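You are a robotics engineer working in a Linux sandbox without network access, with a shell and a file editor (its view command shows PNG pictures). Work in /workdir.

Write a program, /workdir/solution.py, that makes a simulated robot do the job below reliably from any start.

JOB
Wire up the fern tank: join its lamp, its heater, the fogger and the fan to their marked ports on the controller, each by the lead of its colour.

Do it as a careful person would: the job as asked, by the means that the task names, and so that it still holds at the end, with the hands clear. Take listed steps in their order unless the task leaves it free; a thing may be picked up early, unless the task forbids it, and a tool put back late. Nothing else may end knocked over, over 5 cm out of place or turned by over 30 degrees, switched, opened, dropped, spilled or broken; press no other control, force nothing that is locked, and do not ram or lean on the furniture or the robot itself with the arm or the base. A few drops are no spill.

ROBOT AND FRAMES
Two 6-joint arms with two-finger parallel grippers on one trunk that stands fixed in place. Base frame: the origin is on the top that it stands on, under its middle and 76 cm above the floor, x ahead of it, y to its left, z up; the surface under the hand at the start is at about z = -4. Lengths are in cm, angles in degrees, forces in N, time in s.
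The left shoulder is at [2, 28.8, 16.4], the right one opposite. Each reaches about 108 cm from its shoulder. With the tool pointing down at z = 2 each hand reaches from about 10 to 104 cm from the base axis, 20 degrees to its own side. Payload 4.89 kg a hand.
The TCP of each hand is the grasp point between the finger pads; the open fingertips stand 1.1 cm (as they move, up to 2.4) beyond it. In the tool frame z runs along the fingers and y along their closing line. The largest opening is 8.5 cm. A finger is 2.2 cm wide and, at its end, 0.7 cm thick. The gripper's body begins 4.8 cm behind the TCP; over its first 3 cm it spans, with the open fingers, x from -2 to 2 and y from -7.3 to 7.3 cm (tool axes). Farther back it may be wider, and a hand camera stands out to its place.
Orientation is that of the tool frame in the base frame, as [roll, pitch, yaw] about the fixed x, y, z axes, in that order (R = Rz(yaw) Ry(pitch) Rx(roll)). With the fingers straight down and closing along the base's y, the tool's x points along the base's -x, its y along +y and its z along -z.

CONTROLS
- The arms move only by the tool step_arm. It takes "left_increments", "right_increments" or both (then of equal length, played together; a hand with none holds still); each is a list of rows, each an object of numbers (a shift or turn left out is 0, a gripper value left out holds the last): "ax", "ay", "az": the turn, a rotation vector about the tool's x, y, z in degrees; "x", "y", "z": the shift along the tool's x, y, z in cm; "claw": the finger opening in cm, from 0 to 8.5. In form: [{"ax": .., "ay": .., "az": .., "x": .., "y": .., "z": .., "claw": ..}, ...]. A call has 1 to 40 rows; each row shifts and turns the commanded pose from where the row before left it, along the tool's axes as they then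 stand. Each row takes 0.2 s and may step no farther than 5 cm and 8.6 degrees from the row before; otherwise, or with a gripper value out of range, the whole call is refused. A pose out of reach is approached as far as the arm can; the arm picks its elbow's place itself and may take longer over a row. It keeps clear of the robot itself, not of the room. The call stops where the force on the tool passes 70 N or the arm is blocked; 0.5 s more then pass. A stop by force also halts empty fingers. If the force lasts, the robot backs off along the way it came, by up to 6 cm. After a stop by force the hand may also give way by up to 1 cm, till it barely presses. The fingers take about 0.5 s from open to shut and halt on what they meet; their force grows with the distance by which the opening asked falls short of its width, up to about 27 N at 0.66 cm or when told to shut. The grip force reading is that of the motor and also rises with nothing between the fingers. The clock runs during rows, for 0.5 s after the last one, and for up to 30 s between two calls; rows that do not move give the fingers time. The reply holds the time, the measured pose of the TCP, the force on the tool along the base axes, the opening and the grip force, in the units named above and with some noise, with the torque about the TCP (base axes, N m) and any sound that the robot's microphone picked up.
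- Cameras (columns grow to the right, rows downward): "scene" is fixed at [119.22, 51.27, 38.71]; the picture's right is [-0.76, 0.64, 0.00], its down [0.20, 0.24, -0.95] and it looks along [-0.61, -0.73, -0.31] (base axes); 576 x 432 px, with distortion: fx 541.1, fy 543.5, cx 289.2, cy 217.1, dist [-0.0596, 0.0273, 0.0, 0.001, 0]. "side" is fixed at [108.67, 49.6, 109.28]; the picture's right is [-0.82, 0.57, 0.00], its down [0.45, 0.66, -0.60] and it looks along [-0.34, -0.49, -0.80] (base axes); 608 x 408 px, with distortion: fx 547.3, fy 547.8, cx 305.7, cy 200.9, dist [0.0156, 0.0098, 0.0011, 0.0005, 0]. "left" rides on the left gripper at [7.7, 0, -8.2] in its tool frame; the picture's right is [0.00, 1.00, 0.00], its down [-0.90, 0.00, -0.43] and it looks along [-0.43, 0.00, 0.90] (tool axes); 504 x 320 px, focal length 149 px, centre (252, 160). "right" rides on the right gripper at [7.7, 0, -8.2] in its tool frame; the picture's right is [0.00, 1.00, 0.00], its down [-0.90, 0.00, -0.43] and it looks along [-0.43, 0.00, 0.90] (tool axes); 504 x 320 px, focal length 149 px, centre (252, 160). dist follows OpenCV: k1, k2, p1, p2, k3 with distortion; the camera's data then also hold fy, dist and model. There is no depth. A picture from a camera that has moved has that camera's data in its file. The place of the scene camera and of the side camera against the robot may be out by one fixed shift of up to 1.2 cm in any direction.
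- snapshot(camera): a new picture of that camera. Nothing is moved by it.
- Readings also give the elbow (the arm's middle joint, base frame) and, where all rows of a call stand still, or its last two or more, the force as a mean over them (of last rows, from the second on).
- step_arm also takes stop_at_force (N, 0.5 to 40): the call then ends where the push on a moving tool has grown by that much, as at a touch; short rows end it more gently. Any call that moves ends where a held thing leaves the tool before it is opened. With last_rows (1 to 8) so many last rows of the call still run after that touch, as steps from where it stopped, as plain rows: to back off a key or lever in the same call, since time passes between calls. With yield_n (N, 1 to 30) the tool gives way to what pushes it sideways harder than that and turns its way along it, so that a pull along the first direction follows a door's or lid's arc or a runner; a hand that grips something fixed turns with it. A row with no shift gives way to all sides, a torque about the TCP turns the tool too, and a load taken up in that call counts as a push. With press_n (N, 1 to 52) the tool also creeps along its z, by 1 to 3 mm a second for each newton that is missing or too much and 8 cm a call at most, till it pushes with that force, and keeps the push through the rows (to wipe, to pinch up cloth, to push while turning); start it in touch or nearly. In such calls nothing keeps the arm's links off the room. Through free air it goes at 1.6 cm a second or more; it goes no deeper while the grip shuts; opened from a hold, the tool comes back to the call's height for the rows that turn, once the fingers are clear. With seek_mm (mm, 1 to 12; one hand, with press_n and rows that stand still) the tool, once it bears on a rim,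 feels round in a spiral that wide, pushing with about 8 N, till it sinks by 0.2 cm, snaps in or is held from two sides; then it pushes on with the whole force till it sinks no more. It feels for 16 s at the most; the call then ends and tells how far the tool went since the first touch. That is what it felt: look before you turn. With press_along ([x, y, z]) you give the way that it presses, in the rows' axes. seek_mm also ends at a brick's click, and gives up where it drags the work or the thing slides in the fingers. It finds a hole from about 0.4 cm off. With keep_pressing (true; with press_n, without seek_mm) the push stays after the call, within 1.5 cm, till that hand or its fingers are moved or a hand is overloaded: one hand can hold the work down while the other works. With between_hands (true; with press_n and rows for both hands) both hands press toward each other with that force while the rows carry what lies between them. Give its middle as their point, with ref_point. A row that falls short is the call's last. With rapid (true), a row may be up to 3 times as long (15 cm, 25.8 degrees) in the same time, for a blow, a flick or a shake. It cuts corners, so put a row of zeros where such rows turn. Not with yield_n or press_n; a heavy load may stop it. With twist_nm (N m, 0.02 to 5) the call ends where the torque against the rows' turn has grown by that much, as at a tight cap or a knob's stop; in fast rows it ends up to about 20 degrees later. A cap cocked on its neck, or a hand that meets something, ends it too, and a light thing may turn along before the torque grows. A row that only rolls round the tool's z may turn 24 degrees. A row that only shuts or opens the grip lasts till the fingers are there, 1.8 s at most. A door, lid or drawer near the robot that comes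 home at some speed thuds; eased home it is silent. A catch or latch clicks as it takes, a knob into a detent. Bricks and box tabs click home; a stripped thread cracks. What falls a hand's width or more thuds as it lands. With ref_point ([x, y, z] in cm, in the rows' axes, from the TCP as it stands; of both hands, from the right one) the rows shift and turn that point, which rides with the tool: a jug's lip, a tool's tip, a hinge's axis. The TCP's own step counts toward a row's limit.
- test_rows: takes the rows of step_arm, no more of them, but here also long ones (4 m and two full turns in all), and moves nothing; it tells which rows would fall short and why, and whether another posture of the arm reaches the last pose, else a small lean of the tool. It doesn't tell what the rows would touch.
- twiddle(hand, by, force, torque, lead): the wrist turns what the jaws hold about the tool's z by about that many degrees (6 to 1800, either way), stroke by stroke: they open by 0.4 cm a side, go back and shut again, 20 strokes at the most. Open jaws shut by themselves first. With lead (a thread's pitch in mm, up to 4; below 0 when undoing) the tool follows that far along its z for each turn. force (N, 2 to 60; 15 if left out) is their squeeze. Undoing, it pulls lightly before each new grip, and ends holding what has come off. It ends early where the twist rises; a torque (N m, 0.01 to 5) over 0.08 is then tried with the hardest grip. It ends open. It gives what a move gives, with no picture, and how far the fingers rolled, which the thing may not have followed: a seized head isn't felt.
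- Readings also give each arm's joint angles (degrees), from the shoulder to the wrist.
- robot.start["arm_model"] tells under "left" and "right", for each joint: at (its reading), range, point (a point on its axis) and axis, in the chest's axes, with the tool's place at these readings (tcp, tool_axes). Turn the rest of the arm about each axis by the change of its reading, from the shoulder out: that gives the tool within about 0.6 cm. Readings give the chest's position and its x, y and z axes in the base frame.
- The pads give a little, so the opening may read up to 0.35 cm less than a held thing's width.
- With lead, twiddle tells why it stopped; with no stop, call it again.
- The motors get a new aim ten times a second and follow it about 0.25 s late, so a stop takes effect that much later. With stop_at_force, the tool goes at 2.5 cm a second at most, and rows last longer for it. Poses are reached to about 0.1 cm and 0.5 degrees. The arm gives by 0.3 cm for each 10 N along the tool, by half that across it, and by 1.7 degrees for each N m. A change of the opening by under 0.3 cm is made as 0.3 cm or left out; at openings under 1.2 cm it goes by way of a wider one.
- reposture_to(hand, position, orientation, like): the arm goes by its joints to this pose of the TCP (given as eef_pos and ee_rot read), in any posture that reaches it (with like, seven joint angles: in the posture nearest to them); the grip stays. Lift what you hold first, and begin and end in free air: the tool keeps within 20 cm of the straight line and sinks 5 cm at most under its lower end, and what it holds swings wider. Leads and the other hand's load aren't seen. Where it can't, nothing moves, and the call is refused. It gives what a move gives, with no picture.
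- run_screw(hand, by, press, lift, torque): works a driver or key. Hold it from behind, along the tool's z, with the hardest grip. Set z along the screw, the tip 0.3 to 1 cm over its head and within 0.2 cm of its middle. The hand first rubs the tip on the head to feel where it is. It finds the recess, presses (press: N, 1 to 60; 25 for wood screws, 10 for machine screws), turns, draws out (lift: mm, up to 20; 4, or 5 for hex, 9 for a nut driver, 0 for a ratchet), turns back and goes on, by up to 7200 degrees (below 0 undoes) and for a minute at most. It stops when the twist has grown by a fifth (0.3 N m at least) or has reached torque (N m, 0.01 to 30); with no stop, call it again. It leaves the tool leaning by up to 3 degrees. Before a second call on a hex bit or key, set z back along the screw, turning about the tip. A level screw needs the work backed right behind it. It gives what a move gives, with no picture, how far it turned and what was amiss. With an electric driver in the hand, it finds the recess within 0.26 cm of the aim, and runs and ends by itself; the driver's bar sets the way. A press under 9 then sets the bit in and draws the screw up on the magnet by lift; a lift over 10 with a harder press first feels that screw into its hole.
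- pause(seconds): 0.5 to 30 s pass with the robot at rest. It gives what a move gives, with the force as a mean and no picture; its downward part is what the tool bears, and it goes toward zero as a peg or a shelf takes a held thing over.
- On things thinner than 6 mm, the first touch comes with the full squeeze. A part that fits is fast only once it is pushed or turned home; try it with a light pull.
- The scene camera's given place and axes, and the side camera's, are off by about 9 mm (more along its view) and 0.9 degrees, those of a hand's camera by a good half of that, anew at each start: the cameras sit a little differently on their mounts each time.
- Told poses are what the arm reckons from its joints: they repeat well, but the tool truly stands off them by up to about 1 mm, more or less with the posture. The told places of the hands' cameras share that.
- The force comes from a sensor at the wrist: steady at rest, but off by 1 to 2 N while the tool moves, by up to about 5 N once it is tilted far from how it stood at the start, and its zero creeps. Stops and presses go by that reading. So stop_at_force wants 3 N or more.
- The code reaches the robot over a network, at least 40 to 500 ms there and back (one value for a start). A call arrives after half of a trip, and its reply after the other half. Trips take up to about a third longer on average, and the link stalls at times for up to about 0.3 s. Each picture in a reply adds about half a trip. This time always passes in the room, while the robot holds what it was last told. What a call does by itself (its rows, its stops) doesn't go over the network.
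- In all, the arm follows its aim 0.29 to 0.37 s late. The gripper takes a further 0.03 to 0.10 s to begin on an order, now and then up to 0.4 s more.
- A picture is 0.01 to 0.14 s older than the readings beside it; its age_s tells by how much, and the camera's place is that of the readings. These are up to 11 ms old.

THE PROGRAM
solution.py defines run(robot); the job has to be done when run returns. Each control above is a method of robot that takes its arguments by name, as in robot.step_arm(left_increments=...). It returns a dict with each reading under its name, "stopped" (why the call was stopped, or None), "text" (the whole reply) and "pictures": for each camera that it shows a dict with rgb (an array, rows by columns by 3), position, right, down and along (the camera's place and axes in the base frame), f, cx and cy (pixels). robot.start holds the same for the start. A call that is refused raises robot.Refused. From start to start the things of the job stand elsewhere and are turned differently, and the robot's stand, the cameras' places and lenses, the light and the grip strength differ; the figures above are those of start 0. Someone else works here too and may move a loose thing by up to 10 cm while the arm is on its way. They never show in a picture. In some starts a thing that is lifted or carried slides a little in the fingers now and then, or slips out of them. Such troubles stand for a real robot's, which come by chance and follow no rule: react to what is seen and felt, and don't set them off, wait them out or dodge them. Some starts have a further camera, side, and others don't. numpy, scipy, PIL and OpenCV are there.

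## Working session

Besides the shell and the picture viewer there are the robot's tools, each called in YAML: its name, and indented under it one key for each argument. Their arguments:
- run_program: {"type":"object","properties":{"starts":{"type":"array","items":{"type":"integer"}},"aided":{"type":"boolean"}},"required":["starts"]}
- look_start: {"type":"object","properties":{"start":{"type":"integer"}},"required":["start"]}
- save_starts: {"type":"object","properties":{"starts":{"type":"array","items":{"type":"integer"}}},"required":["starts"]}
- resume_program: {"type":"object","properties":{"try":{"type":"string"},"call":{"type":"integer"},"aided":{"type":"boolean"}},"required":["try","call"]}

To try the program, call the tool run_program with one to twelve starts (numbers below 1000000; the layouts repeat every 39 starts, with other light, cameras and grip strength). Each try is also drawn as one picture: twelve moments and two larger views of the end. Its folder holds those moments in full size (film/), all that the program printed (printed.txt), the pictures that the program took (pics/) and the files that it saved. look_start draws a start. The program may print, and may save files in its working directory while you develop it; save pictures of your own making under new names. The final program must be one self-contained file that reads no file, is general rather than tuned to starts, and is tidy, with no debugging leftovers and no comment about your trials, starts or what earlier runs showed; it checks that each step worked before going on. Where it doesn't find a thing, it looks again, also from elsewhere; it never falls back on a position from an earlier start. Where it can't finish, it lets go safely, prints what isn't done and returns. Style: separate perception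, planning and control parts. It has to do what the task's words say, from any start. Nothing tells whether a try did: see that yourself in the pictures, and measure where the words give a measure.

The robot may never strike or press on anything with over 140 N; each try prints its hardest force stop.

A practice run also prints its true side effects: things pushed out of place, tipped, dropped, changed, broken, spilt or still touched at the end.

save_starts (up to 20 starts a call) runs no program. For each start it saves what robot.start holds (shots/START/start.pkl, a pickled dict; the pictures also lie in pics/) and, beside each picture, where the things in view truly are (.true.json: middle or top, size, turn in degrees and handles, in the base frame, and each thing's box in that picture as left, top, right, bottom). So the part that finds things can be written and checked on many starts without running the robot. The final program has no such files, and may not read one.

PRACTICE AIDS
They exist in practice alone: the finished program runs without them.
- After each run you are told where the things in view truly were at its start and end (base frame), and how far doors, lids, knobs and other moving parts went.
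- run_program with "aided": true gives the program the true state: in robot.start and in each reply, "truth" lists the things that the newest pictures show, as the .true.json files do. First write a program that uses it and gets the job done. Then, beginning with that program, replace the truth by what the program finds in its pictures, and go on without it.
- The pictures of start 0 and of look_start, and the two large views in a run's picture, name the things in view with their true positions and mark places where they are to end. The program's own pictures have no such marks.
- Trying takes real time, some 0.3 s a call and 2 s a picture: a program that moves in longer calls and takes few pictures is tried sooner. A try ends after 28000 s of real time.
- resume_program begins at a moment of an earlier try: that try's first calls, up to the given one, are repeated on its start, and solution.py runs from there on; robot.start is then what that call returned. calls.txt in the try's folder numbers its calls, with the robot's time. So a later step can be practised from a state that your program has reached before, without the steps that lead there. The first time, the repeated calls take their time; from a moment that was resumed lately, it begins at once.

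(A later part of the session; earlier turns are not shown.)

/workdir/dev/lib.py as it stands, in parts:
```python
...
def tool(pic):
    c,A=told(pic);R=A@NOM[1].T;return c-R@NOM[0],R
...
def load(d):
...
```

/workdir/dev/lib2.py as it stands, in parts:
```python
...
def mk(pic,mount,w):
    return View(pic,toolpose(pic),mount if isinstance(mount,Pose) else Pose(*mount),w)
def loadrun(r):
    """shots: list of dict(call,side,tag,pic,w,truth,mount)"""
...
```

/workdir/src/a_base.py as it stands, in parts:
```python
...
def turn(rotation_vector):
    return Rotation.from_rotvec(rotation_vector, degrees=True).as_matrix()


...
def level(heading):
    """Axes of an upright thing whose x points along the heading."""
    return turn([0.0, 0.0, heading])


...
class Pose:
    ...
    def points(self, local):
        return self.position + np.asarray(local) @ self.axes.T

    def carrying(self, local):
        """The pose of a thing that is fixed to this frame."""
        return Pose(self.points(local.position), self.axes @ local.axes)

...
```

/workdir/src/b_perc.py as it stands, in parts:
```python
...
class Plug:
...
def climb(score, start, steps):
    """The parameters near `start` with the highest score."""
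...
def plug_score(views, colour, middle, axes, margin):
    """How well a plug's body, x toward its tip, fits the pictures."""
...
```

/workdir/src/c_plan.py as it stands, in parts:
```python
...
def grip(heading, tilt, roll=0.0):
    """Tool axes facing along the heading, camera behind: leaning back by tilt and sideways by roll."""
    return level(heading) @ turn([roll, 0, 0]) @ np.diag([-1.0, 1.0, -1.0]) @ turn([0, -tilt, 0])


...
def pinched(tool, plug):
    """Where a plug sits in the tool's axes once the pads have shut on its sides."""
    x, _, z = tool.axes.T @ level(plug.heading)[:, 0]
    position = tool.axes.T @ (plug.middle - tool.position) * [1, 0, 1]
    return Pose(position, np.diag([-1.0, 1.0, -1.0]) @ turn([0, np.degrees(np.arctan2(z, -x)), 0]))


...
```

```bash
cd /workdir; cat src/e_job.py; cat dev/spy.py; cat dev/lib2.py; cat dev/v.py dev/lg.py
```

```text
class Job:
    """The right hand plugs in the leads' far ends, then the left hand their near ends."""

    def __init__(self, robot):
        self.left = Hand(robot, "left", np.inf)
        self.right = Hand(robot, "right", ELBOW_CEILING)
        self.bench = None

    def wire(self):
        self.survey()
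        ports, inlets = self.bench.ports, self.bench.inlets
        self.park_left()
        self.bring_in_right()
        right, left, bench = self.right, self.left, self.bench
        self.connect(right, inlets["red"], (10, 18))
        held = self.pick(right, self.find(right, "yellow", (10, 18)))
        right.travel(right.planner.reachable(right.pose.position + level(bench.heading) @ [2, 0.5, 16], bench.heading, 30))
        self.insert(right, held, inlets["yellow"])
        self.park_right()
        left.follow([Pose(np.array([48.0, 10.0, 22.0]), grip(-90, 10))])
        self.connect(left, ports["yellow"], (-16, -26))
        self.connect(left, ports["red"], (-20, -30))
        held = self.pick(left, self.find(left, "green", (-26, -36)))
        self.draw_out(left, held)
        self.put_down(left, held, bench.place(-42, 13, 0), bench.heading - 100)
        self.connect(left, ports["green"], (-22, -12), 1)
        held = self.pick(left, self.find(left, "blue", (-26, -36)))
        self.draw_out(left, held)
        self.insert(left, held, inlets["blue"])
        self.connect(left, ports["blue"], (-22, -12))
        self.connect(left, inlets["green"], (-30, -40))
        self.park_left()

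    def draw_out(self, hand, held):
        start = self.bench.local(hand.pose.position)
        axes = grip(self.bench.heading + 180, 30)
        hand.follow([Pose(self.bench.place(-42, start[1] + 5, 10), axes)], 1.5)
        hand.follow([Pose(self.bench.place(-47, 18, 33), axes)], 1.5)
        hand.look()
        hand.follow([Pose(self.bench.place(-43, 22, 14), grip(self.bench.heading - 110, 30))], 2.0)
        hand.look()

    def put_down(self, hand, held, place, heading):
        place = place * [1, 1, 0] + (self.bench.floor(place) + PLUG_WIDTH / 2 + 0.2) * UP
        pose = holding_pose(held, place, heading, 0)
        hand.travel(pose.shifted(3 * UP), shift=2.0)
        hand.follow([pose], 0.5, stop_at_force=5)
        hand.set_opening(2.8)
        hand.follow([pose.shifted(6 * UP)])

    def survey(self):
        hand = self.left
        hand.follow([Pose(np.array([55.0, 12.0, 20.0]), grip(-90, 0))])
        hand.calibrate()
        views = []
        for x in (45.0, 62.0, 79.0):
            hand.follow([Pose(np.array([x, 2.0, 12.0]), grip(-90, 42))])
            views.append(hand.look())
        labels = {colour: [Socket(colour, *label) for label in find_labels(views, colour, [15, -45, -1.2], [110, -8, 15], [-90], 2)]
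                  for colour in DEVICES}
        self.bench = Bench(labels)
        hand.planner = Planner(hand.kinematics, self.bench, hand.joints)
        self.sight_in(hand)

    def sight_in(self, hand):
        """Look at the sockets from several sides, to true up the camera's mount and their places."""
        views = []
        for along, out, height, skew, tilt in ((-9, 8, 4, 25, 35), (-3, 5, 6, 0, 42), (5, 9, 3, 0, 12), (12, 6, 5, -25, 35)):
            hand.travel(hand.planner.reachable(self.bench.place(along, out, height), self.bench.heading - 90 + skew, tilt))
            views.append(hand.look())
        hand.mount = refine_mount(hand.mount, views, self.bench.sockets)

    def park_left(self):
        self.left.follow([Pose(np.array([48.0, 10.0, 22.0]), grip(-90, 10)), Pose(np.array([45.0, 55.0, 28.0]), grip(0, 0))])

    def bring_in_right(self):
        hand = self.right
        for k, joints in enumerate(route_under_shelf(hand.joints)):
            hand.take_posture(joints, shift=2.5, angle=4.0)
            if k == 0:
                hand.set_opening(2.0)
        hand.calibrate()
        hand.planner = Planner(hand.kinematics, self.bench, hand.joints)
        self.sight_in(hand)

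    def park_right(self):
        hand = self.right
        hand.travel(hand.planner.reachable(self.bench.place(12, 10, 20), self.bench.heading - 90, 30))
        for base in (18, -4):
            hand.take_posture(posture(base, 50, 58, 50, 90, 114))

    def connect(self, hand, socket, stations, side=0):
        for _ in range(4):
            try:
                plug = self.find(hand, socket.colour, stations, side)
                held = self.pick(hand, plug)
                self.insert(hand, held, socket)
                return
            except Trouble as trouble:
                print(f"{socket.name}: {trouble}")
                raise

    def find(self, hand, colour, stations, side=0):
        views = []
        for along in stations:
            hand.travel(hand.planner.reachable(self.bench.place(along, 9, 8), self.bench.heading - 90, 12))
            views.append(hand.look())
        plugs = find_plugs(views, colour, self.bench, self.bench.place(np.mean(stations), 10, 0), 24)
        if not plugs:
            raise Trouble(f"no loose {colour} plug is in sight")
        return max(plugs[:2], key=lambda plug: side * plug.middle[0])

    def pick(self, hand, plug):
        for _ in range(3):
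            pose, above, opening = hand.planner.grasp(plug)
            if hand.pose.steps_to(above, 1.0, 8.0) < 1:
                break
            hand.travel(above)
            if abs(hand.opening - opening) > 0.3:
                hand.set_opening(opening)
            seen = find_plugs([hand.look()], plug.colour, self.bench, plug.middle, 4)
            if not seen:
                raise Trouble(f"the {plug.colour} plug is no longer there")
            plug = seen[0]
        hand.follow([pose.toward(above, 0.5), pose.toward(above, 0.2)], 1.5)
        hand.follow([pose], 0.3, stop_at_force=5)
        hand.look()
        hand.set_opening(0)
        if abs(hand.opening - PLUG_WIDTH) > 0.2:
            raise Trouble(f"the fingers missed the {plug.colour} plug")
        held = pinched(hand.pose, plug)
        hand.follow([above], 1.5)
        hand.look()
        return held

    def insert(self, hand, held, socket):
        def at(offset):
            return holding_pose(held, socket.hole + level(socket.heading) @ offset, socket.heading, roll)

        roll = hand.planner.least_roll(lambda r: [holding_pose(held, socket.hole + level(socket.heading) @ offset, socket.heading, r)
                                                  for offset in ([1.2, 0, 0], [-3, 0, 3])])
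        views = []
        viewpoints = [hand.planner.viewpoint(held, socket, side) for side in (-1, 1)]
        for pose in sorted(viewpoints, key=lambda p: np.linalg.norm(p.position - hand.pose.position)):
            hand.travel(pose, shift=2.0)
            views.append(hand.look())
        if not measure_socket(views, socket, 1.5):
            raise Trouble("its hole is not in sight")
        hand.follow([at([-2.5, 0, 2.0]), at([-1.5, 0, 0.3]), at([-0.5, 0, 0])], 1.2)
        hand.look()
        hand.push(held, 4.0, stop_at_force=28)
        if "snap" not in str(hand.reply.get("heard")):
            raise Trouble("the plug did not snap in")
        socket.filled = True
        hand.set_opening(2.4)
        hand.follow([at([-1.5, 0, 3.5])], 1.5)
        hand.look()


def run(robot):
    Job(robot).wire()


# ---- development harness ----
import pickle,traceback,time
np.set_printoptions(precision=2,suppress=True,linewidth=170)
class Spy:
    def __init__(s,r): s.r=r;s.start=r.start;s.Refused=r.Refused;s.log=[];s.T={};s.truth=[];s.tag='';s.t=0
    def __getattr__(s,n):
        def f(**k):
            o=getattr(s.r,n)(**k);s.log.append((n,k,o,s.tag));s.truth=o.get('truth',[]);s.t=o.get('t',s.t)
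            for t in s.truth: s.T[t['name']]=t
            if n=='step_arm' and (o.get('heard') or o['stopped'] or 'leant' in o['text']):
                if not('stop_at_force' in k and o.get('heard')=='snap'): print('   ! call',len(s.log),s.tag,o.get('heard'),str(o['stopped'])[:120])
            return o
        return f
def _near(spy,c,p):
    P=[t for t in spy.truth if t['name']==c+' barrel plug']
    return min(P,key=lambda t:np.linalg.norm(t['centre']-p)) if P else None
def _wrap(cls,name,after=None):
    f=getattr(cls,name)
    def g(self,*a,**k):
        old=SPY.tag;SPY.tag=name
        try: r=f(self,*a,**k)
        finally: SPY.tag=old
        if after: after(self,a,r)
        return r
    setattr(cls,name,g)
_run=run
def run(robot):
    global SPY
    SPY=spy=Spy(robot);S={'views':[]}
    look=Hand.look
    def look2(h):
        v=look(h);S['views'].append((len(spy.log),h.side,spy.tag,v.position,v.axes,h.opening));return v
    Hand.look=look2
    def found(j,a,p):
        t=_near(spy,p.colour,p.middle);print(f'{spy.t:.0f}s #{len(spy.log)} found',p.colour,j.bench.local(p.middle)[:2],f'{wrap(p.heading-j.bench.heading):.0f} sc {p.score:.2f}',t and ((t['centre']-p.middle)@level(p.heading),t['tilt']));S['c']=p.colour
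    def picked(j,a,held):
        h=a[0];p=h.pose.points(held.position);t=_near(spy,S['c'],p);A=h.pose.axes@held.axes
        print('   held',held.position,f'w {h.opening}',t and ((t['centre']-p)@A,t['tilt'],round(np.degrees(np.arccos(A[2,0])))))
    def inserted(j,a,r):
        s=a[2];t=_near(spy,s.colour,s.hole);i=[i for i,(n,k,o,_) in enumerate(spy.log) if 'stop_at_force' in k][-1];e=a[0].side+'_eef_pos'
        pre=[o for n,k,o,_ in spy.log[:i] if n=='step_arm'][-1]
        print('   in',s.name,(np.array(spy.log[i][2][e])-pre[e])@level(s.heading),t and ((t['centre']-s.hole)@level(s.heading),t['tilt']))
    def sighted(j,a,r):
        T=spy.T;t=T.get('controller')
        if t: print('sighted',a[0].side,a[0].mount.position,turn_between(CAMERA_AXES,a[0].mount.axes),'ports',(j.bench.origin*0+np.mean([s.hole for s in j.bench.ports.values()],0)-t['centre'])@level(t['yaw']-180)-[0,5,-.1])
    _wrap(Job,'sight_in',sighted)
    _wrap(Job,'find',found);_wrap(Job,'pick',picked);_wrap(Job,'insert',inserted)
    try: _run(spy)
    except Exception: print(traceback.format_exc()[-300:])
    finally:
        print('end',spy.t,'s',len(spy.log),'calls')
        pickle.dump((spy.log,S),open('log.pkl','wb'))
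import sys,pickle,glob,json
import numpy as np
from PIL import Image,ImageDraw
for f in sorted(glob.glob('/workdir/src/[a-e]_*.py')): exec(open(f).read())
np.set_printoptions(precision=2,suppress=True,linewidth=170)
def toolpose(pic):
    A=np.array([pic['right'],pic['down'],pic['along']]).T@CAMERA_AXES.T
    return Pose(np.array(pic['position'])-A@CAMERA_PLACE,A)
def mk(pic,mount,w):
    return View(pic,toolpose(pic),mount if isinstance(mount,Pose) else Pose(*mount),w)
def loadrun(r):
    """shots: list of dict(call,side,tag,pic,w,truth,mount)"""
    d=sorted(glob.glob('/workdir/runs/'+r+'*'))[0];L,S=pickle.load(open(d+'/log.pkl','rb'));out=[];w={};T={}
    M={v[0]:v for v in S['views']}
    for i,(n,k,o,tag) in enumerate(L,1):
        for h in('left','right'):
            if h+'_width' in o: w[h]=o[h+'_width']
        for t in o.get('truth',[]): T.setdefault(t['name'],t)
        if n=='snapshot' and k['camera'] in w:
            h=k['camera'];pic=o['pictures'][h];e=dict(call=i,side=h,tag=tag,pic=pic,w=w[h],truth=o.get('truth',[]),mount=None)
            if i in M:
                t=toolpose(pic);e['mount']=(t.axes.T@(M[i][3]-t.position),t.axes.T@M[i][4])
            out.append(e)
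    return out,T
def draw(view,box,k,pts=(),gamma=1,lines=()):
    x0,y0,x1,y1=box=[int(v) for v in box]
    a=Image.fromarray((255*(view.rgb/255)**gamma).astype('u1')).crop(box).resize(((x1-x0)*k,(y1-y0)*k),Image.BICUBIC);d=ImageDraw.Draw(a)
    for u,v in pts: X,Y=(u-x0+.5)*k,(v-y0+.5)*k;d.ellipse([X-1,Y-1,X+1,Y+1],fill='magenta')
    for L in lines: d.line([((u-x0+.5)*k,(v-y0+.5)*k) for u,v in L],fill='cyan')
    return a
def sheet(ims,cols=3,out='/workdir/dev/z.png'):
    w=max(i.width for i in ims);h=max(i.height for i in ims)
    M=Image.new('RGB',(w*cols,h*((len(ims)+cols-1)//cols)))
    for k,i in enumerate(ims): M.paste(i,((k%cols)*w,(k//cols)*h))
    M.save(out)
def true_holes(T):
    H={}
    def at(n,a,z): t=T[n];R=level(t['yaw']-180);return np.append((np.array(t['centre'])+R@[a,5,0])[:2],z)
    for c,a in zip(('green','red','blue','yellow'),(-6.75,-2.25,2.25,6.75)): H[c,'port']=at('controller',a,.4)
    H['red','in']=at('fern tank',-5.5,-.4);H['yellow','in']=at('fern tank',-5.5,13);H['blue','in']=at('fogger',0,0.);H['green','in']=at('airing fan',0,0.)
    return H
def setup(n,side='right',T=None):
    """planner from truth for start n"""
    st=pickle.load(open(f'/workdir/shots/{n}/start.pkl','rb'))
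    J=json.load(open(glob.glob(f'/workdir/shots/{n}/pics/*scene.true.json')[0]))['things'];b=[t for t in J if t['name']=='climate set board'][0]
    yaw=b['yaw']%360-180;P=lambda a,z:np.append((np.array(b['centre'])+level(yaw)@[a,-3,0])[:2],z)
    lab={c:[Socket(c,P(8+a,.4),-90),Socket(c,P(*d),-90)] for c,a,d in(('yellow',6.75,(25,13)),('red',-2.25,(25,-.4)),('blue',2.25,(-20,0)),('green',-6.75,(-32.5,0)))}
    B=Bench(lab);K=Kinematics(st['arm_model'][side],np.array(st['chest position']),ELBOW_CEILING if side=='right' else np.inf)
    return Planner(K,B,posture(24,56,48,0,90,114) if side=='right' else np.array([20,45,0,70,115,80,-60.])),B
"""python dev/v.py rundir cols scale call... : montage of hand pictures (negative = from the end)"""
import sys,glob
from PIL import Image,ImageDraw
d=sorted(glob.glob('/workdir/runs/'+sys.argv[1]+'*'))[0];cols=int(sys.argv[2]);k=float(sys.argv[3])
F=sorted(f for f in glob.glob(d+'/pics/*.png') if not f.split('/')[-1].startswith('000'))
sel=[]
for a in sys.argv[4:]:
    if ':' in a: lo,hi=map(int,a.split(':'));sel+=[f for f in F if lo<=int(f.split('/')[-1].split('_')[0])<=hi]
    elif a.startswith('-'): sel+=F[int(a):]
    elif a.startswith('f'): sel+=glob.glob(d+'/film/%02d_*'%int(a[1:]))
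    else: sel+=[f for f in F if int(f.split('/')[-1].split('_')[0])==int(a)]
I=[Image.open(f).convert('RGB') for f in sel];I=[i.resize((int(i.width*k),int(i.height*k)),Image.BICUBIC) for i in I]
w=max(i.width for i in I);h=max(i.height for i in I);M=Image.new('RGB',(w*min(cols,len(I)),h*((len(I)+cols-1)//cols)))
for n,(i,f) in enumerate(zip(I,sel)):
    ImageDraw.Draw(i).text((3,3),f.split('/')[-1],fill='yellow');M.paste(i,((n%cols)*w,(n//cols)*h))
M.save('/workdir/dev/z.png')
"""python dev/lg.py run lo hi [colour]: calls of a run"""
import sys,glob,pickle,numpy as np
d=sorted(glob.glob('/workdir/runs/'+sys.argv[1]+'*'))[0];L,S=pickle.load(open(d+'/log.pkl','rb'));c=sys.argv[4] if len(sys.argv)>4 else None
h='left'
for i,(n,k,o,tag) in enumerate(L,1):
    if n=='step_arm': h='left' if 'left_increments' in k else 'right'
    if int(sys.argv[2])<=i<=int(sys.argv[3]):
        P=[t for t in o.get('truth',[]) if c and t['name']==c+' barrel plug']
        p=min(P,key=lambda t:np.linalg.norm(np.array(t['centre'])-o.get(h+'_eef_pos',last))) if P else None
        if n=='snapshot': print(i,'snap',p and (p['centre'],p['tilt']));continue
        last=o[h+'_eef_pos']
        print(i,tag,len(k.get(h+'_increments',[])),{a:b for a,b in k.items() if 'incr' not in a and a!='press_along'},o['t'],*[o.get(h+'_'+a) for a in('eef_pos','ee_rot','contact_force','torque','width')],o.get('heard') or '',o.get(f'the {h} tool went since the first touch',''),(o['stopped'] or '')[:90],p and (p['centre'],p['tilt']))
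    elif n=='step_arm': last=o[h+'_eef_pos']
```

```bash
cd /workdir; ls runs; python dev/v.py 022_start1 3 0.8 f0 f3 f5 f8 f9 f11; ls runs/022_start1*/film; cat runs/022_start1*/printed.txt | head -60
```

```text
003_start0
004_start0
004_start3
005_start0
006_start11
007_start11
007_start2
007_start3
008_start0
008_start11
009_start1
009_start15
009_start2
009_start26
010_start1
010_start15
010_start26
011_start1
012_start0
012_start1
012_start15
012_start26
013_start1
014_start1
015_start1
016_start1
017_start1
018_start1
019_start1
019_start2
020_start1
020_start15
021_start1
021_start15
022_start1
022_start15
runs/022_start1/film:
00_0s.png
01_25s.png
02_47s.png
03_74s.png
04_96s.png
05_116s.png
06_148s.png
07_176s.png
08_220s.png
09_277s.png
10_331s.png
11_399s.png

runs/022_start15/film:
00_0s.png
01_16s.png
02_28s.png
03_47s.png
04_66s.png
05_78s.png
06_97s.png
07_111s.png
08_133s.png
09_160s.png
10_181s.png
11_210s.png
sighted left [ 7.69  0.4  -7.56] [-0.69 -0.07 -0.07] ports [-0.01 -0.05 -0.14]
sighted right [ 7.85 -0.25 -7.46] [-0.08 -0.59  0.05] ports [ 0.04 -0.04 -0.04]
84s #48 found red [20.   14.62] 1 sc 0.76 (array([-0.03,  0.  ,  0.05]), 90)
   held [0.18 0.   2.26] w 1.31 (array([-0.06,  0.07,  0.01]), 90, 90)
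   in heater [ 1.58 -0.19  0.  ] (array([-1.34, -0.03,  0.  ]), 90)
116s #71 found yellow [20.05  7.76] 3 sc 0.66 (array([-0.02,  0.06,  0.05]), 90)
   held [0.23 0.   2.39] w 1.31 (array([-0.39,  0.07, -0.02]), 90, 90)
   in lamp [ 2.06 -0.11  0.34] (array([-1.61, -0.04,  0.  ]), 89)
166s #99 found yellow [-18.47   9.18] -157 sc 0.66 (array([-0.01,  0.04,  0.05]), 90)
   held [0.27 0.   2.36] w 1.28 (array([ 0.23, -0.02, -0.03]), 90, 90)
   in controller's lamp port [1.11 0.01 0.13] (array([-1.46,  0.03,  0.13]), 90)
197s #122 found red [-25.39  14.52] -171 sc 0.75 (array([-0.03,  0.04,  0.05]), 90)
   held [0.28 0.   2.28] w 1.31 (array([ 0.14, -0.03, -0.  ]), 90, 90)
   in controller's heater port [1.25 0.08 0.13] (array([-1.35,  0.03,  0.11]), 91)
228s #145 found green [-36.18  10.85] -179 sc 0.87 (array([0.04, 0.09, 0.05]), 90)
   held [ 0.2  -0.    2.32] w 1.31 (array([ 0.28,  0.02, -0.03]), 91, 90)
263s #167 found green [-13.01  12.67] -61 sc 0.85 (array([0.03, 0.02, 0.05]), 90)
   held [ 0.27 -0.    2.34] w 1.31 (array([ 0.05, -0.01,  0.03]), 90, 90)
   in controller's fan port [1.37 0.07 0.06] (array([-1.36,  0.03,  0.09]), 90)
290s #189 found blue [-36.16   4.05] -179 sc 0.88 (array([0.  , 0.09, 0.05]), 90)
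   held [ 0.46 -0.    2.76] w 1.41 (array([ 0.21, -0.16, -0.06]), 90, 88)
   in fogger [1.82 0.06 0.06] (array([-1.17,  0.  ,  0.09]), 90)
337s #221 found blue [-13.44  10.34] -56 sc 0.88 (array([0.03, 0.04, 0.05]), 90)
   held [0.19 0.   2.27] w 1.31 (array([ 0.07, -0.04,  0.03]), 90, 90)
   in controller's fogger port [1.26 0.04 0.2 ] (array([-1.35,  0.04,  0.08]), 90)
367s #244 found green [-42.41  15.14] -149 sc 0.83 (array([-0.02,  0.01,  0.05]), 90)
   held [ 0.22 -0.    2.3 ] w 1.31 (array([0.16, 0.07, 0.06]), 90, 90)
   in fan [ 1.31 -0.02  0.09] (array([-1.25,  0.02,  0.1 ]), 90)
end 398.5 s 264 calls
sighted left [ 7.68 -0.48 -8.59] [-0.06  0.06  0.55] ports [-0.13  0.09  0.03]
sighted right [ 6.99  0.01 -7.01] [ 0.63  0.03 -0.87] ports [ 0.03 -0.09  0.05]
92s #48 found red [20.19 14.63] 1 sc 0.76 (array([-0.05,  0.05,  0.05]), 90)
   held [0.18 0.   2.3 ] w 1.31 (array([-0.23, -0.02, -0.02]), 90, 90)
   in heater [ 1.53 -0.04 -0.02] (array([-1.47, -0.1 , -0.04]), 91)
128s #71 found yellow [20.24  7.72] 1 sc 0.68 (array([-0.09,  0.15,  0.05]), 90)
   held [ 0.2  -0.    2.31] w 1.31 (array([-0.18, -0.03,  0.07]), 91, 90)
   in lamp [ 1.64 -0.07  0.1 ] (array([-1.6 , -0.08, -0.04]), 90)
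184s #99 found yellow [-17.    9.9] -153 sc 0.62 (array([-0.04,  0.06,  0.05]), 90)
   held [ 0.24 -0.    2.32] w 1.31 (array([ 0.9 , -0.06,  0.33]), 85, 90)
   ! call 115 insert None stopped in row 9 (left hand): the force on the tool changed by as much as was asked; the commanded pose now lies on the 
controller's lamp port: the plug did not snap in
nnect
    self.insert(hand, held, socket)
    ~~~~~~~~~~~^^^^^^^^^^^^^^^^^^^^
  File "solution.py", line 910, in g
    try: r=f(self,*a,**k)
           ~^^^^^^^^^^^^^
  File "solution.py", line 879, in insert
    raise Trouble("the plug did not snap in")
<run_path>.Trouble: the plug did not snap in

end 209.6 s 115 calls
```

View /workdir/start0/pics/000_side.png

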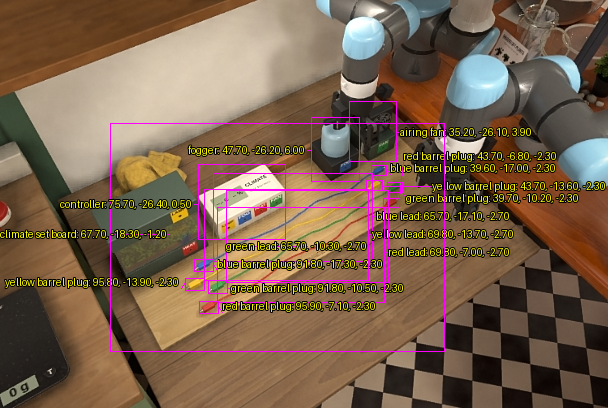

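View /workdir/dev/z.png

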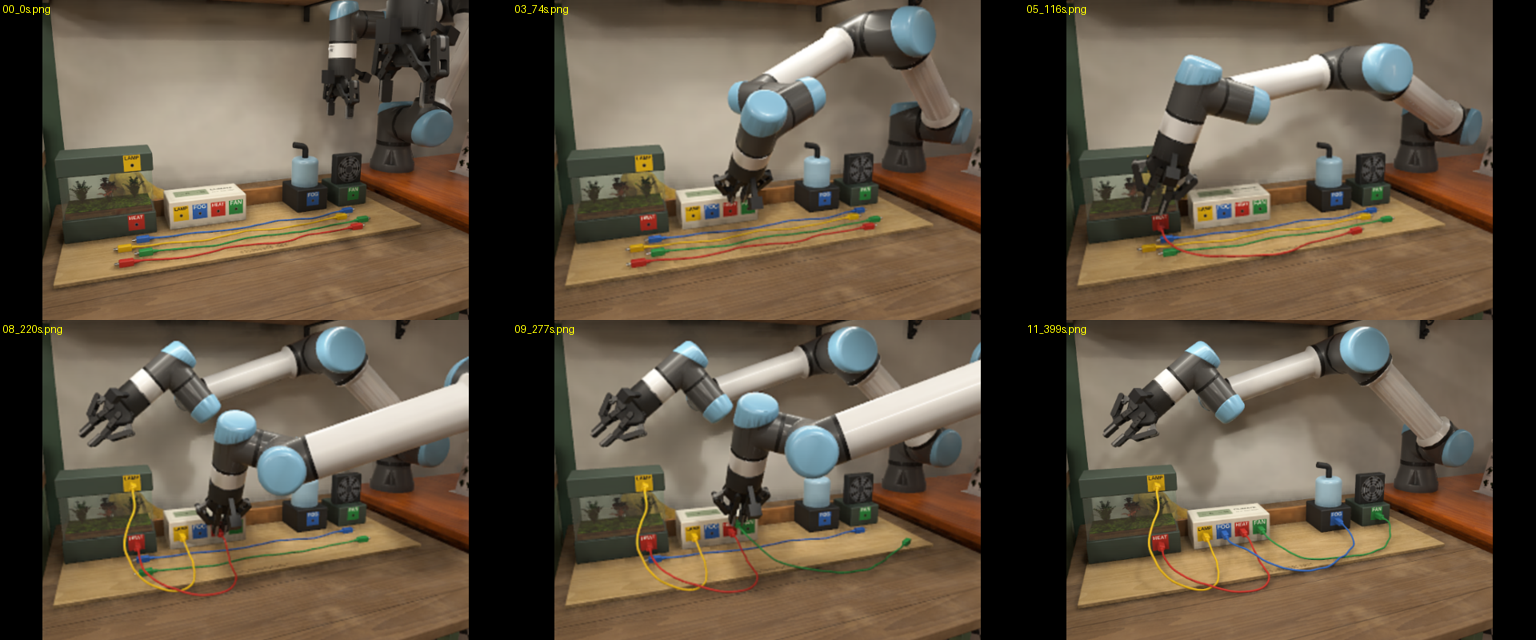

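```bash
cd /workdir; python dev/lg.py 022_start15 96 116 yellow; ls runs/022_start15/pics | tail -20; ls runs/022_start15
```

```text
96 find 12 {} 181.3 [55.71, -11.95, 8.04] [-179.9, 12.0, 86.8] [-1.2, -0.7, 0.8] [0.12, -0.17, 0.04] 2.05    ([54.7, -11.0, -2.3], 90)
97 snap ([54.7, -11.0, -2.3], 90)
98 find 6 {} 183.8 [45.64, -11.29, 7.99] [-180.0, 12.0, 86.8] [-0.1, 0.0, 0.3] [0.02, -0.02, 0.01] 2.05    ([54.7, -11.0, -2.3], 90)
99 snap ([54.7, -11.0, -2.3], 90)
100 pick 12 {} 187.7 [55.47, -10.57, 4.22] [-179.9, 29.9, 23.5] [-0.9, 0.2, -1.0] [-0.06, -0.07, 0.05] 2.05    ([54.7, -11.0, -2.3], 90)
101 pick 1 {} 189.0 [55.46, -10.59, 4.23] [180.0, 29.9, 23.4] [-1.1, 0.6, -0.6] [-0.08, -0.11, 0.1] 2.83    ([54.7, -11.0, -2.3], 90)
102 snap ([54.7, -11.0, -2.3], 90)
103 pick 5 {} 191.3 [55.59, -10.54, 0.63] [179.9, 29.9, 19.1] [-0.7, 0.5, -0.7] [-0.08, -0.07, 0.09] 2.83    ([54.7, -11.0, -2.3], 90)
104 pick 5 {'stop_at_force': 5} 193.2 [55.57, -10.56, -0.23] [179.9, 29.9, 19.1] [-0.4, 0.6, -1.2] [-0.09, 0.01, 0.09] 2.83    ([54.7, -11.0, -2.3], 90)
105 snap ([54.7, -11.0, -2.3], 90)
106 pick 1 {} 194.9 [55.57, -10.56, -0.22] [179.9, 29.9, 19.1] [-0.2, 0.4, -0.9] [-0.07, 0.0, 0.06] 1.31    ([53.8, -11.1, -2.0], 85)
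107 pick 5 {} 196.8 [55.58, -10.46, 4.29] [179.9, 30.3, 18.6] [-0.3, 0.5, -1.5] [-0.08, 0.03, 0.06] 1.31    ([53.8, -11.1, 2.5], 85)
108 snap ([53.8, -11.0, 2.5], 85)
109 insert 12 {} 200.5 [74.16, -15.79, 6.07] [-180.0, 30.0, 86.9] [-2.6, 0.1, 1.0] [0.05, -0.31, 0.19] 1.29    ([74.1, -17.6, 4.3], 85)
110 snap ([74.1, -17.6, 4.3], 85)
111 insert 7 {} 203.3 [82.48, -16.33, 6.15] [179.9, 29.7, 86.6] [-2.4, -0.1, 0.8] [0.06, -0.3, 0.18] 1.29    ([82.4, -18.2, 4.3], 85)
112 snap ([82.4, -18.2, 4.4], 85)
113 insert 9 {} 206.5 [78.13, -18.17, 2.49] [179.9, 29.4, 86.8] [0.3, 4.3, -0.9] [0.18, -0.34, 0.27] 1.29    ([78.1, -20.0, 0.7], 84)
114 snap ([78.1, -20.0, 0.7], 84)
115 insert 20 {'stop_at_force': 28} 209.6 [78.1, -18.58, 2.46] [179.9, 28.9, 86.8] [1.0, 0.6, -1.8] [0.04, -0.27, 0.24] 1.29   stopped in row 9 (left hand): the force on the tool changed by as much as was asked; the c ([78.1, -20.4, 0.6], 84)
110_right.json
110_right.png
115_right.json
115_right.png
123_left.json
123_left.png
125_left.json
125_left.png
128_left.json
128_left.png
132_left.json
132_left.png
135_left.json
135_left.png
137_left.json
137_left.png
140_left.json
140_left.png
142_left.json
142_left.png
calls.txt
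film
film.png
log.pkl
pics
printed.txt
solution.py
```

```bash
cd /workdir; python dev/v.py 022_start15 2 1.5 128 132 135 142
```

```text
(no output)
```

View /workdir/dev/z.png

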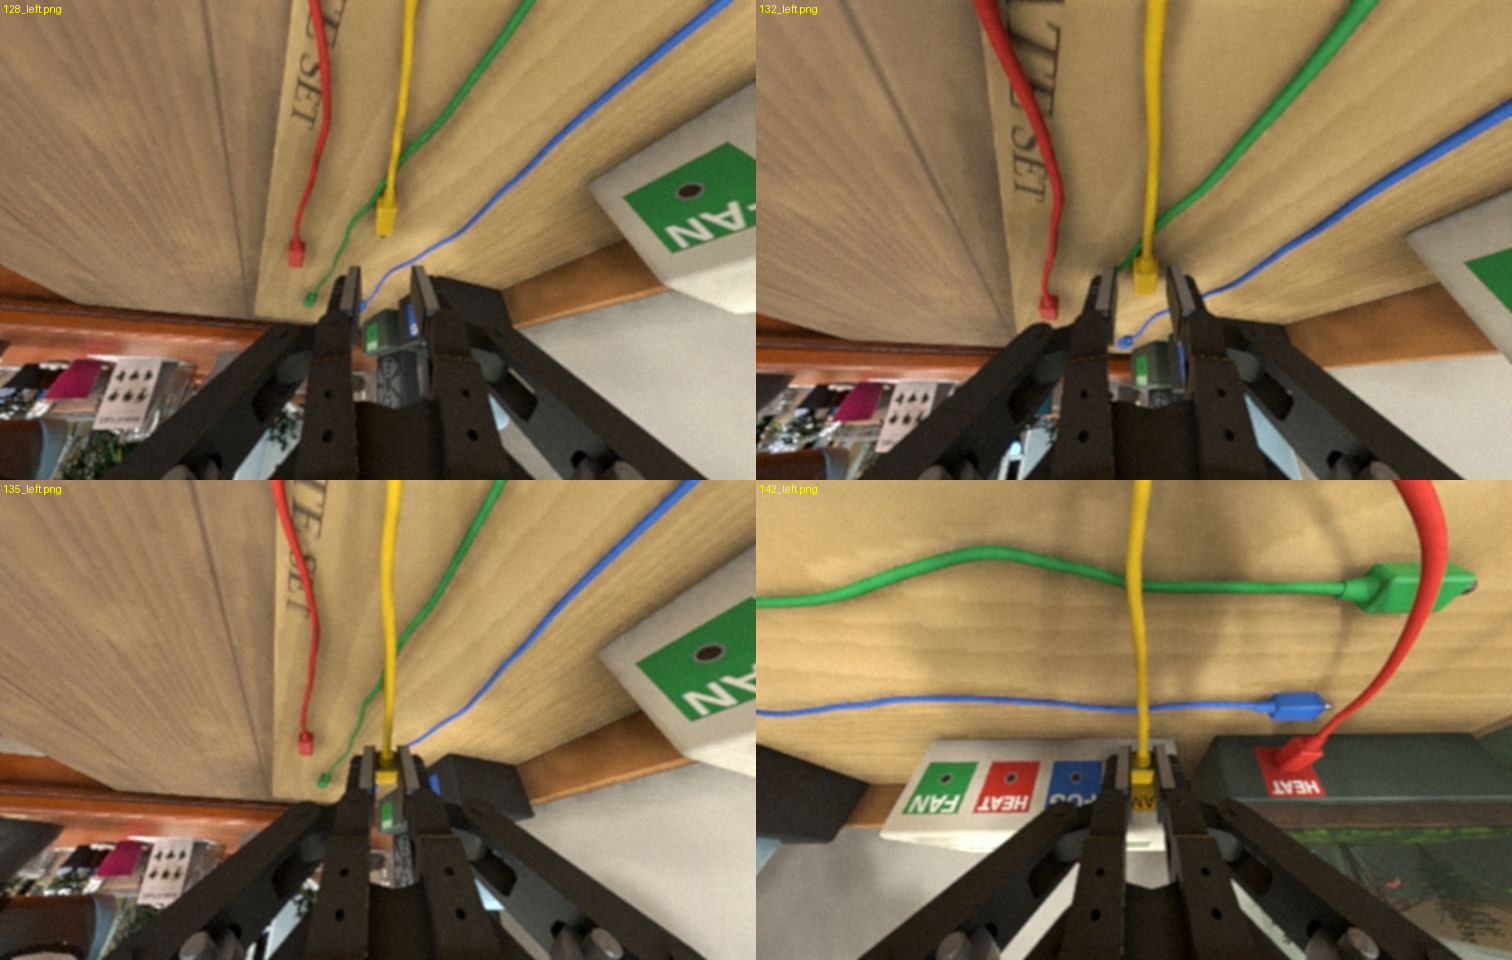

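```bash
cd /workdir; cat > dev/inh.py <<'E'
exec(open('/workdir/dev/lib2.py').read())
def fit_held(view,colour,held):
    sight=held.position-view.tool.axes.T@(view.position-view.tool.position);sight[1]=0;sight/=np.linalg.norm(sight)
    across=np.cross(sight,[0,1,0]); across*=np.sign(across@held.axes[:,2])
    def pose(p): return Pose(held.position+p[0]*across+p[2]*sight,held.axes@turn([0,p[1],0]))
    def score(p,m):
        w=view.tool.carrying(pose(p));return plug_score([view],colour,w.position,w.axes,m)-0.01*(p[2])**2
    best=max(([a,b,0] for a in np.arange(-1.2,1.3,.15) for b in(-10,-5,0,5,10)),key=lambda p:score(p,.15))
    best=climb(lambda p:score([*p,0],.1),best[:2],[.08,2]);best=[*best,0]
    return best,score(best,.15),across,sight
nom=Pose(np.array([.25,0,2.3]),np.diag([-1.,1,-1])@turn([0,0,0]))
nom=pinched(Pose(np.zeros(3),grip(0,30)),Plug('',grip(0,30)@[.25,0,2.3],0,0))
for r in sys.argv[1:]:
    S,T=loadrun(r)
    for e in S:
        if not(1.1<e['w']<1.5) or e['mount'] is None: continue
        v=mk(e['pic'],e['mount'],e['w']);c=v.tool.points(nom.position)
        P=[t for t in e['truth'] if 'barrel' in t['name']]
        if not P: continue
        t=min(P,key=lambda t:np.linalg.norm(t['centre']-c));col=t['name'].split()[0]
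        b,s,across,sight=fit_held(v,col,nom);A=v.tool.axes@nom.axes
        d=v.tool.axes.T@(t['centre']+.15*A[:,0]-c)
        print(r,e['call'],e['tag'],col,f'fit {b[0]:.2f} {b[1]:.1f} sc {s:.2f} | true {d@across:.2f} ray {d@sight:.2f} pitch {t["tilt"]-np.degrees(np.arccos(A[2,0])):.1f} | err {b[0]-d@across:.2f}')
E
python dev/inh.py 022_start1 022_start15 021_start15
```

```text
022_start1 57 pick red fit 0.04 3.2 sc 0.67 | true 0.03 ray 0.12 pitch -0.2 | err 0.01
022_start1 59 insert red fit -0.02 -0.5 sc 0.66 | true 0.05 ray 0.08 pitch 0.2 | err -0.07
022_start1 61 insert red fit -0.03 -4.6 sc 0.63 | true 0.04 ray 0.10 pitch 3.2 | err -0.06
022_start1 63 insert red fit 0.02 -2.3 sc 0.52 | true -0.00 ray 0.13 pitch 1.8 | err 0.02
022_start1 80 pick yellow fit -0.14 -2.2 sc 0.44 | true -0.22 ray -0.19 pitch 0.1 | err 0.08
022_start1 83 insert yellow fit -0.25 -5.9 sc 0.53 | true -0.15 ray -0.15 pitch -0.3 | err -0.10
022_start1 85 insert yellow fit -0.14 5.0 sc 0.46 | true -0.17 ray -0.05 pitch -0.1 | err 0.03
022_start1 87 insert yellow fit -0.17 1.1 sc 0.53 | true -0.11 ray -0.15 pitch -0.1 | err -0.05
022_start1 108 pick yellow fit -0.08 4.2 sc 0.64 | true 0.09 ray 0.36 pitch -0.1 | err -0.17
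022_start1 110 insert yellow fit -0.00 3.8 sc 0.65 | true 0.02 ray 0.22 pitch 0.6 | err -0.02
022_start1 112 insert yellow fit -0.00 -4.7 sc 0.51 | true 0.12 ray 0.21 pitch 0.0 | err -0.12
022_start1 114 insert yellow fit -0.10 4.9 sc 0.58 | true 0.07 ray 0.20 pitch 0.3 | err -0.16
022_start1 131 pick red fit 0.01 4.0 sc 0.64 | true 0.11 ray 0.22 pitch -0.3 | err -0.10
022_start1 133 insert red fit 0.00 -0.0 sc 0.70 | true 0.05 ray 0.17 pitch 2.4 | err -0.05
022_start1 135 insert red fit -0.02 -0.3 sc 0.68 | true 0.07 ray 0.15 pitch 2.4 | err -0.09
022_start1 137 insert red fit 1.07 3.3 sc 0.56 | true 0.12 ray 0.21 pitch 1.8 | err 0.95
022_start1 154 pick green fit 0.08 4.1 sc 0.77 | true 0.19 ray 0.46 pitch 1.1 | err -0.11
022_start1 157  green fit 0.01 0.1 sc 0.62 | true 0.19 ray 0.43 pitch 1.0 | err -0.18
022_start1 159  green fit 0.05 4.2 sc 0.85 | true 0.12 ray 0.31 pitch 1.5 | err -0.06
022_start1 175 pick green fit -0.07 4.8 sc 0.82 | true -0.00 ray 0.08 pitch -0.0 | err -0.07
022_start1 177 insert green fit -0.08 4.1 sc 0.83 | true 0.06 ray 0.06 pitch 1.4 | err -0.14
022_start1 179 insert green fit -0.07 4.2 sc 0.83 | true -0.01 ray 0.05 pitch -0.1 | err -0.07
022_start1 181 insert green fit 0.62 -11.7 sc 0.72 | true 0.05 ray 0.08 pitch -0.3 | err 0.58
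022_start1 202 pick blue fit -0.38 6.1 sc 0.66 | true -0.31 ray 0.58 pitch -0.1 | err -0.07
022_start1 205  blue fit -0.40 5.6 sc 0.66 | true -0.27 ray 0.64 pitch 0.6 | err -0.13
022_start1 207  blue fit -0.43 5.2 sc 0.81 | true -0.33 ray 0.47 pitch 1.2 | err -0.10
022_start1 209 insert blue fit -0.43 1.4 sc 0.75 | true -0.36 ray 0.47 pitch -2.8 | err -0.06
022_start1 211 insert blue fit -0.39 3.6 sc 0.72 | true -0.38 ray 0.49 pitch -2.8 | err -0.01
022_start1 213 insert blue fit 0.36 -9.4 sc 0.71 | true -0.38 ray 0.50 pitch -2.8 | err 0.74
022_start1 230 pick blue fit 0.09 4.1 sc 0.82 | true 0.12 ray 0.10 pitch 0.0 | err -0.03
022_start1 232 insert blue fit 0.04 3.5 sc 0.82 | true 0.12 ray 0.08 pitch 0.0 | err -0.08
022_start1 234 insert blue fit 0.06 4.2 sc 0.83 | true 0.16 ray 0.11 pitch 0.2 | err -0.10
022_start1 236 insert blue fit 0.10 -2.1 sc 0.71 | true 0.07 ray 0.07 pitch -0.1 | err 0.03
022_start1 253 pick green fit 0.04 4.2 sc 0.84 | true 0.19 ray 0.21 pitch -0.3 | err -0.14
022_start1 255 insert green fit 0.05 1.0 sc 0.76 | true 0.16 ray 0.18 pitch 1.4 | err -0.11
022_start1 257 insert green fit 0.09 1.5 sc 0.78 | true 0.12 ray 0.16 pitch 1.0 | err -0.03
022_start1 259 insert green fit 1.03 5.4 sc 0.71 | true 0.08 ray 0.19 pitch -0.2 | err 0.95
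022_start15 57 pick red fit 0.13 3.5 sc 0.70 | true 0.00 ray 0.01 pitch -0.5 | err 0.13
022_start15 59 insert red fit 0.03 -4.1 sc 0.65 | true 0.05 ray -0.01 pitch 2.3 | err -0.01
022_start15 61 insert red fit 0.04 -4.0 sc 0.62 | true 0.02 ray -0.05 pitch 2.2 | err 0.02
022_start15 63 insert red fit 1.11 4.1 sc 0.55 | true -0.03 ray -0.01 pitch 2.1 | err 1.14
022_start15 80 pick yellow fit 0.17 -4.1 sc 0.50 | true 0.08 ray -0.05 pitch 0.7 | err 0.09
022_start15 83 insert yellow fit 0.06 -5.2 sc 0.62 | true 0.08 ray -0.09 pitch 1.1 | err -0.02
022_start15 85 insert yellow fit 0.01 -2.0 sc 0.55 | true -0.00 ray -0.10 pitch -0.6 | err 0.02
022_start15 87 insert yellow fit 1.06 8.7 sc 0.52 | true -0.01 ray -0.08 pitch 1.0 | err 1.07
022_start15 108 pick yellow fit 0.80 10.4 sc 0.60 | true 0.75 ray 0.79 pitch -4.7 | err 0.05
022_start15 110 insert yellow fit 0.78 13.7 sc 0.59 | true 0.82 ray 0.81 pitch -5.0 | err -0.04
022_start15 112 insert yellow fit 0.85 3.1 sc 0.50 | true 0.84 ray 0.86 pitch -5.3 | err 0.01
022_start15 114 insert yellow fit 1.02 -2.6 sc 0.51 | true 0.83 ray 0.81 pitch -6.7 | err 0.19
021_start15 57 pick green fit 0.16 -0.6 sc 0.71 | true 0.08 ray 0.08 pitch -0.1 | err 0.08
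021_start15 59 insert green fit 0.05 4.6 sc 0.76 | true 0.04 ray -0.01 pitch 1.0 | err 0.01
021_start15 61 insert green fit 0.07 3.2 sc 0.74 | true 0.09 ray -0.04 pitch 1.2 | err -0.02
021_start15 63 insert green fit 1.13 3.8 sc 0.64 | true 0.03 ray -0.01 pitch -0.5 | err 1.10
021_start15 80 pick blue fit -0.33 1.7 sc 0.82 | true -0.41 ray 0.07 pitch -0.2 | err 0.08
021_start15 82 insert blue fit -0.38 2.7 sc 0.80 | true -0.39 ray 0.07 pitch -8.2 | err 0.01
021_start15 84 insert blue fit -0.38 2.4 sc 0.79 | true -0.37 ray 0.01 pitch -8.6 | err -0.01
021_start15 86 insert blue fit -0.30 -4.7 sc 0.71 | true -0.43 ray 0.05 pitch -8.5 | err 0.13
021_start15 103 pick red fit 0.02 4.7 sc 0.69 | true -0.04 ray 0.04 pitch -0.4 | err 0.06
021_start15 105 insert red fit -0.04 0.1 sc 0.64 | true 0.00 ray 0.04 pitch 1.3 | err -0.04
021_start15 107 insert red fit -0.06 0.5 sc 0.60 | true 0.01 ray 0.08 pitch 1.3 | err -0.07
021_start15 109 insert red fit 1.03 5.2 sc 0.58 | true -0.10 ray 0.08 pitch -0.1 | err 1.13
021_start15 126 pick yellow fit 0.10 -3.5 sc 0.51 | true -0.02 ray 0.07 pitch -0.4 | err 0.12
021_start15 128 insert yellow fit 0.04 -0.2 sc 0.61 | true -0.05 ray 0.02 pitch 0.1 | err 0.09
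021_start15 130 insert yellow fit 0.03 4.7 sc 0.55 | true -0.09 ray -0.01 pitch -0.3 | err 0.12
021_start15 132 insert yellow fit 1.08 4.7 sc 0.55 | true 0.01 ray 0.04 pitch -0.2 | err 1.08
021_start15 153 pick yellow fit 0.20 6.8 sc 0.42 | true 0.18 ray 1.08 pitch -0.0 | err 0.02
021_start15 155 insert yellow fit 0.27 10.6 sc 0.44 | true 0.16 ray 1.10 pitch 1.3 | err 0.11
021_start15 157 insert yellow fit 0.32 0.1 sc 0.46 | true 0.15 ray 1.14 pitch -0.1 | err 0.17
021_start15 159 insert yellow fit 0.42 -11.6 sc 0.48 | true 0.10 ray 1.12 pitch -2.4 | err 0.32
021_start15 176 pick red fit 0.06 4.9 sc 0.60 | true 0.04 ray -0.04 pitch 0.9 | err 0.02
021_start15 178 insert red fit 0.10 2.7 sc 0.60 | true 0.11 ray 0.01 pitch 0.9 | err -0.01
021_start15 180 insert red fit 0.06 0.6 sc 0.61 | true 0.03 ray 0.05 pitch 0.8 | err 0.02
021_start15 182 insert red fit 1.20 6.0 sc 0.50 | true 0.04 ray 0.04 pitch -0.3 | err 1.16
```

```bash
cd /workdir; ls shots | sort -n | tr '\n' ' '; cat > dev/lay.py <<'E'
exec(open('/workdir/dev/lib2.py').read())
for d in sorted(glob.glob('/workdir/shots/*'),key=lambda d:int(d.split('/')[-1])):
    J={}
    for f in glob.glob(d+'/pics/*.true.json'):
        for t in json.load(open(f))['things']: J[t['name'],round(t['centre'][0]/20) if 'plug' in t['name'] else 0]=t
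    b=J['climate set board',0];R=level(b['yaw']%360-180);o=np.array(b['centre'])+R@[8,-3,0]
    L=lambda t:((np.array(t['centre'])-o)@R)[:2].round(1)
    print(d.split('/')[-1],o[:2].round(0),round(b['yaw']%360-180,1),' '.join(f"{k[0][0]}{L(t)[0]:.0f},{L(t)[1]:.0f}" for k,t in sorted(J.items()) if 'plug' in k[0]),'|',' '.join(f"{k[0][:3]}{L(t)[0]:.1f},{L(t)[1]:.1f}" for k,t in sorted(J.items()) if k[0] in('fogger','airing fan','controller','fern tank')))
E
python dev/lay.py
```

```text
0 1 2 3 4 5 6 7 9 10 11 12 13 14 15 16 17 18 19 21 22 23 24 25 26 27 28 29 30 31 32 33 34 35 36 37 38 47 0 [ 76. -21.] 0.0 b-36,4 b16,4 g-36,11 g16,11 r-32,14 r20,14 y-32,8 y20,7 | air-40.5,-4.8 con0.0,-5.1 fog-28.0,-4.9
1 [ 77. -23.] -2.0 b-36,4 b16,4 g-36,11 g16,11 r-32,14 r20,14 y-32,8 y20,8 | air-40.5,-5.1 fog-28.0,-5.1
2 [ 77. -22.] 1.0 b-36,4 b16,4 g-36,11 g16,11 r-32,14 r20,14 y-32,8 y20,7 | air-40.5,-4.9 con-0.0,-5.0 fog-27.8,-4.6
3 [ 71. -22.] 1.0 b-36,4 b16,4 g-36,11 g16,11 r-32,14 r20,14 y-32,8 y20,8 | air-40.5,-4.9 con-0.0,-4.9 fog-28.0,-5.0
4 [ 76. -22.] 0.0 b-36,4 b16,4 g-36,11 g16,11 r-32,14 r20,14 y-32,8 y20,8 | air-40.5,-4.8 con0.0,-5.0 fog-27.8,-4.3
5 [ 76. -21.] -2.0 b-36,4 b16,4 g-36,11 g16,11 r-32,14 r20,14 y-32,8 y20,8 | air-40.5,-4.9 con-0.0,-5.0 fog-28.0,-5.0
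6 [ 77. -22.] -1.0 b-36,4 b16,4 g-36,11 g16,11 r-32,14 r20,14 y-32,8 y20,8 | air-40.5,-5.2 fog-28.0,-5.1
7 [ 77. -22.] 1.0 b-36,4 b16,4 g-36,11 g16,11 r-32,14 r20,14 y-32,8 y20,8 | air-40.5,-4.8 con-0.0,-5.0 fog-27.8,-4.5
9 [ 77. -21.] 0.0 b-36,4 b16,4 g-36,11 g16,11 r-32,14 r20,15 y-32,7 y20,8 | air-40.5,-5.3 con0.0,-4.9 fog-27.8,-4.5
10 [ 76. -22.] -3.0 b-36,4 b16,4 g-36,11 g16,11 r-32,14 r20,15 y-32,7 y20,8 | air-40.4,-5.3 con0.0,-5.0 fog-27.5,-4.7
11 [ 76. -22.] -3.0 b-36,4 b16,4 g-36,11 g16,11 r-32,14 r20,14 y-32,8 y20,8 | air-40.4,-5.1 con0.0,-5.0 fog-27.9,-5.1
12 [ 71. -27.] 1.0 b-36,4 b16,4 g-36,11 g16,11 r-32,14 r20,14 y-32,7 y20,8 | air-40.4,-5.2 con0.1,-4.9 fog-27.9,-5.2
13 [ 71. -26.] -1.0 b-36,4 b16,4 g-36,11 g16,11 r-32,14 r20,14 y-32,8 y20,8 | air-40.5,-5.0 con0.0,-5.0 fog-28.0,-4.9
14 [ 77. -22.] -1.0 b-36,4 b16,4 g-36,11 g16,11 r-32,14 r20,15 y-32,8 y20,8 | air-40.5,-5.1 con0.0,-5.0 fog-27.9,-4.6
15 [ 71. -22.] -3.0 b-36,4 b16,4 g-36,11 g16,11 r-32,14 r20,14 y-32,8 y20,8 | air-40.4,-5.1 con0.0,-5.0 fog-27.9,-5.1Traceback (most recent call last):
  File "/workdir/dev/lay.py", line 6, in <module>
    b=J['climate set board',0];R=level(b['yaw']%360-180);o=np.array(b['centre'])+R@[8,-3,0]
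      ~^^^^^^^^^^^^^^^^^^^^^^^
KeyError: ('climate set board', 0)
```

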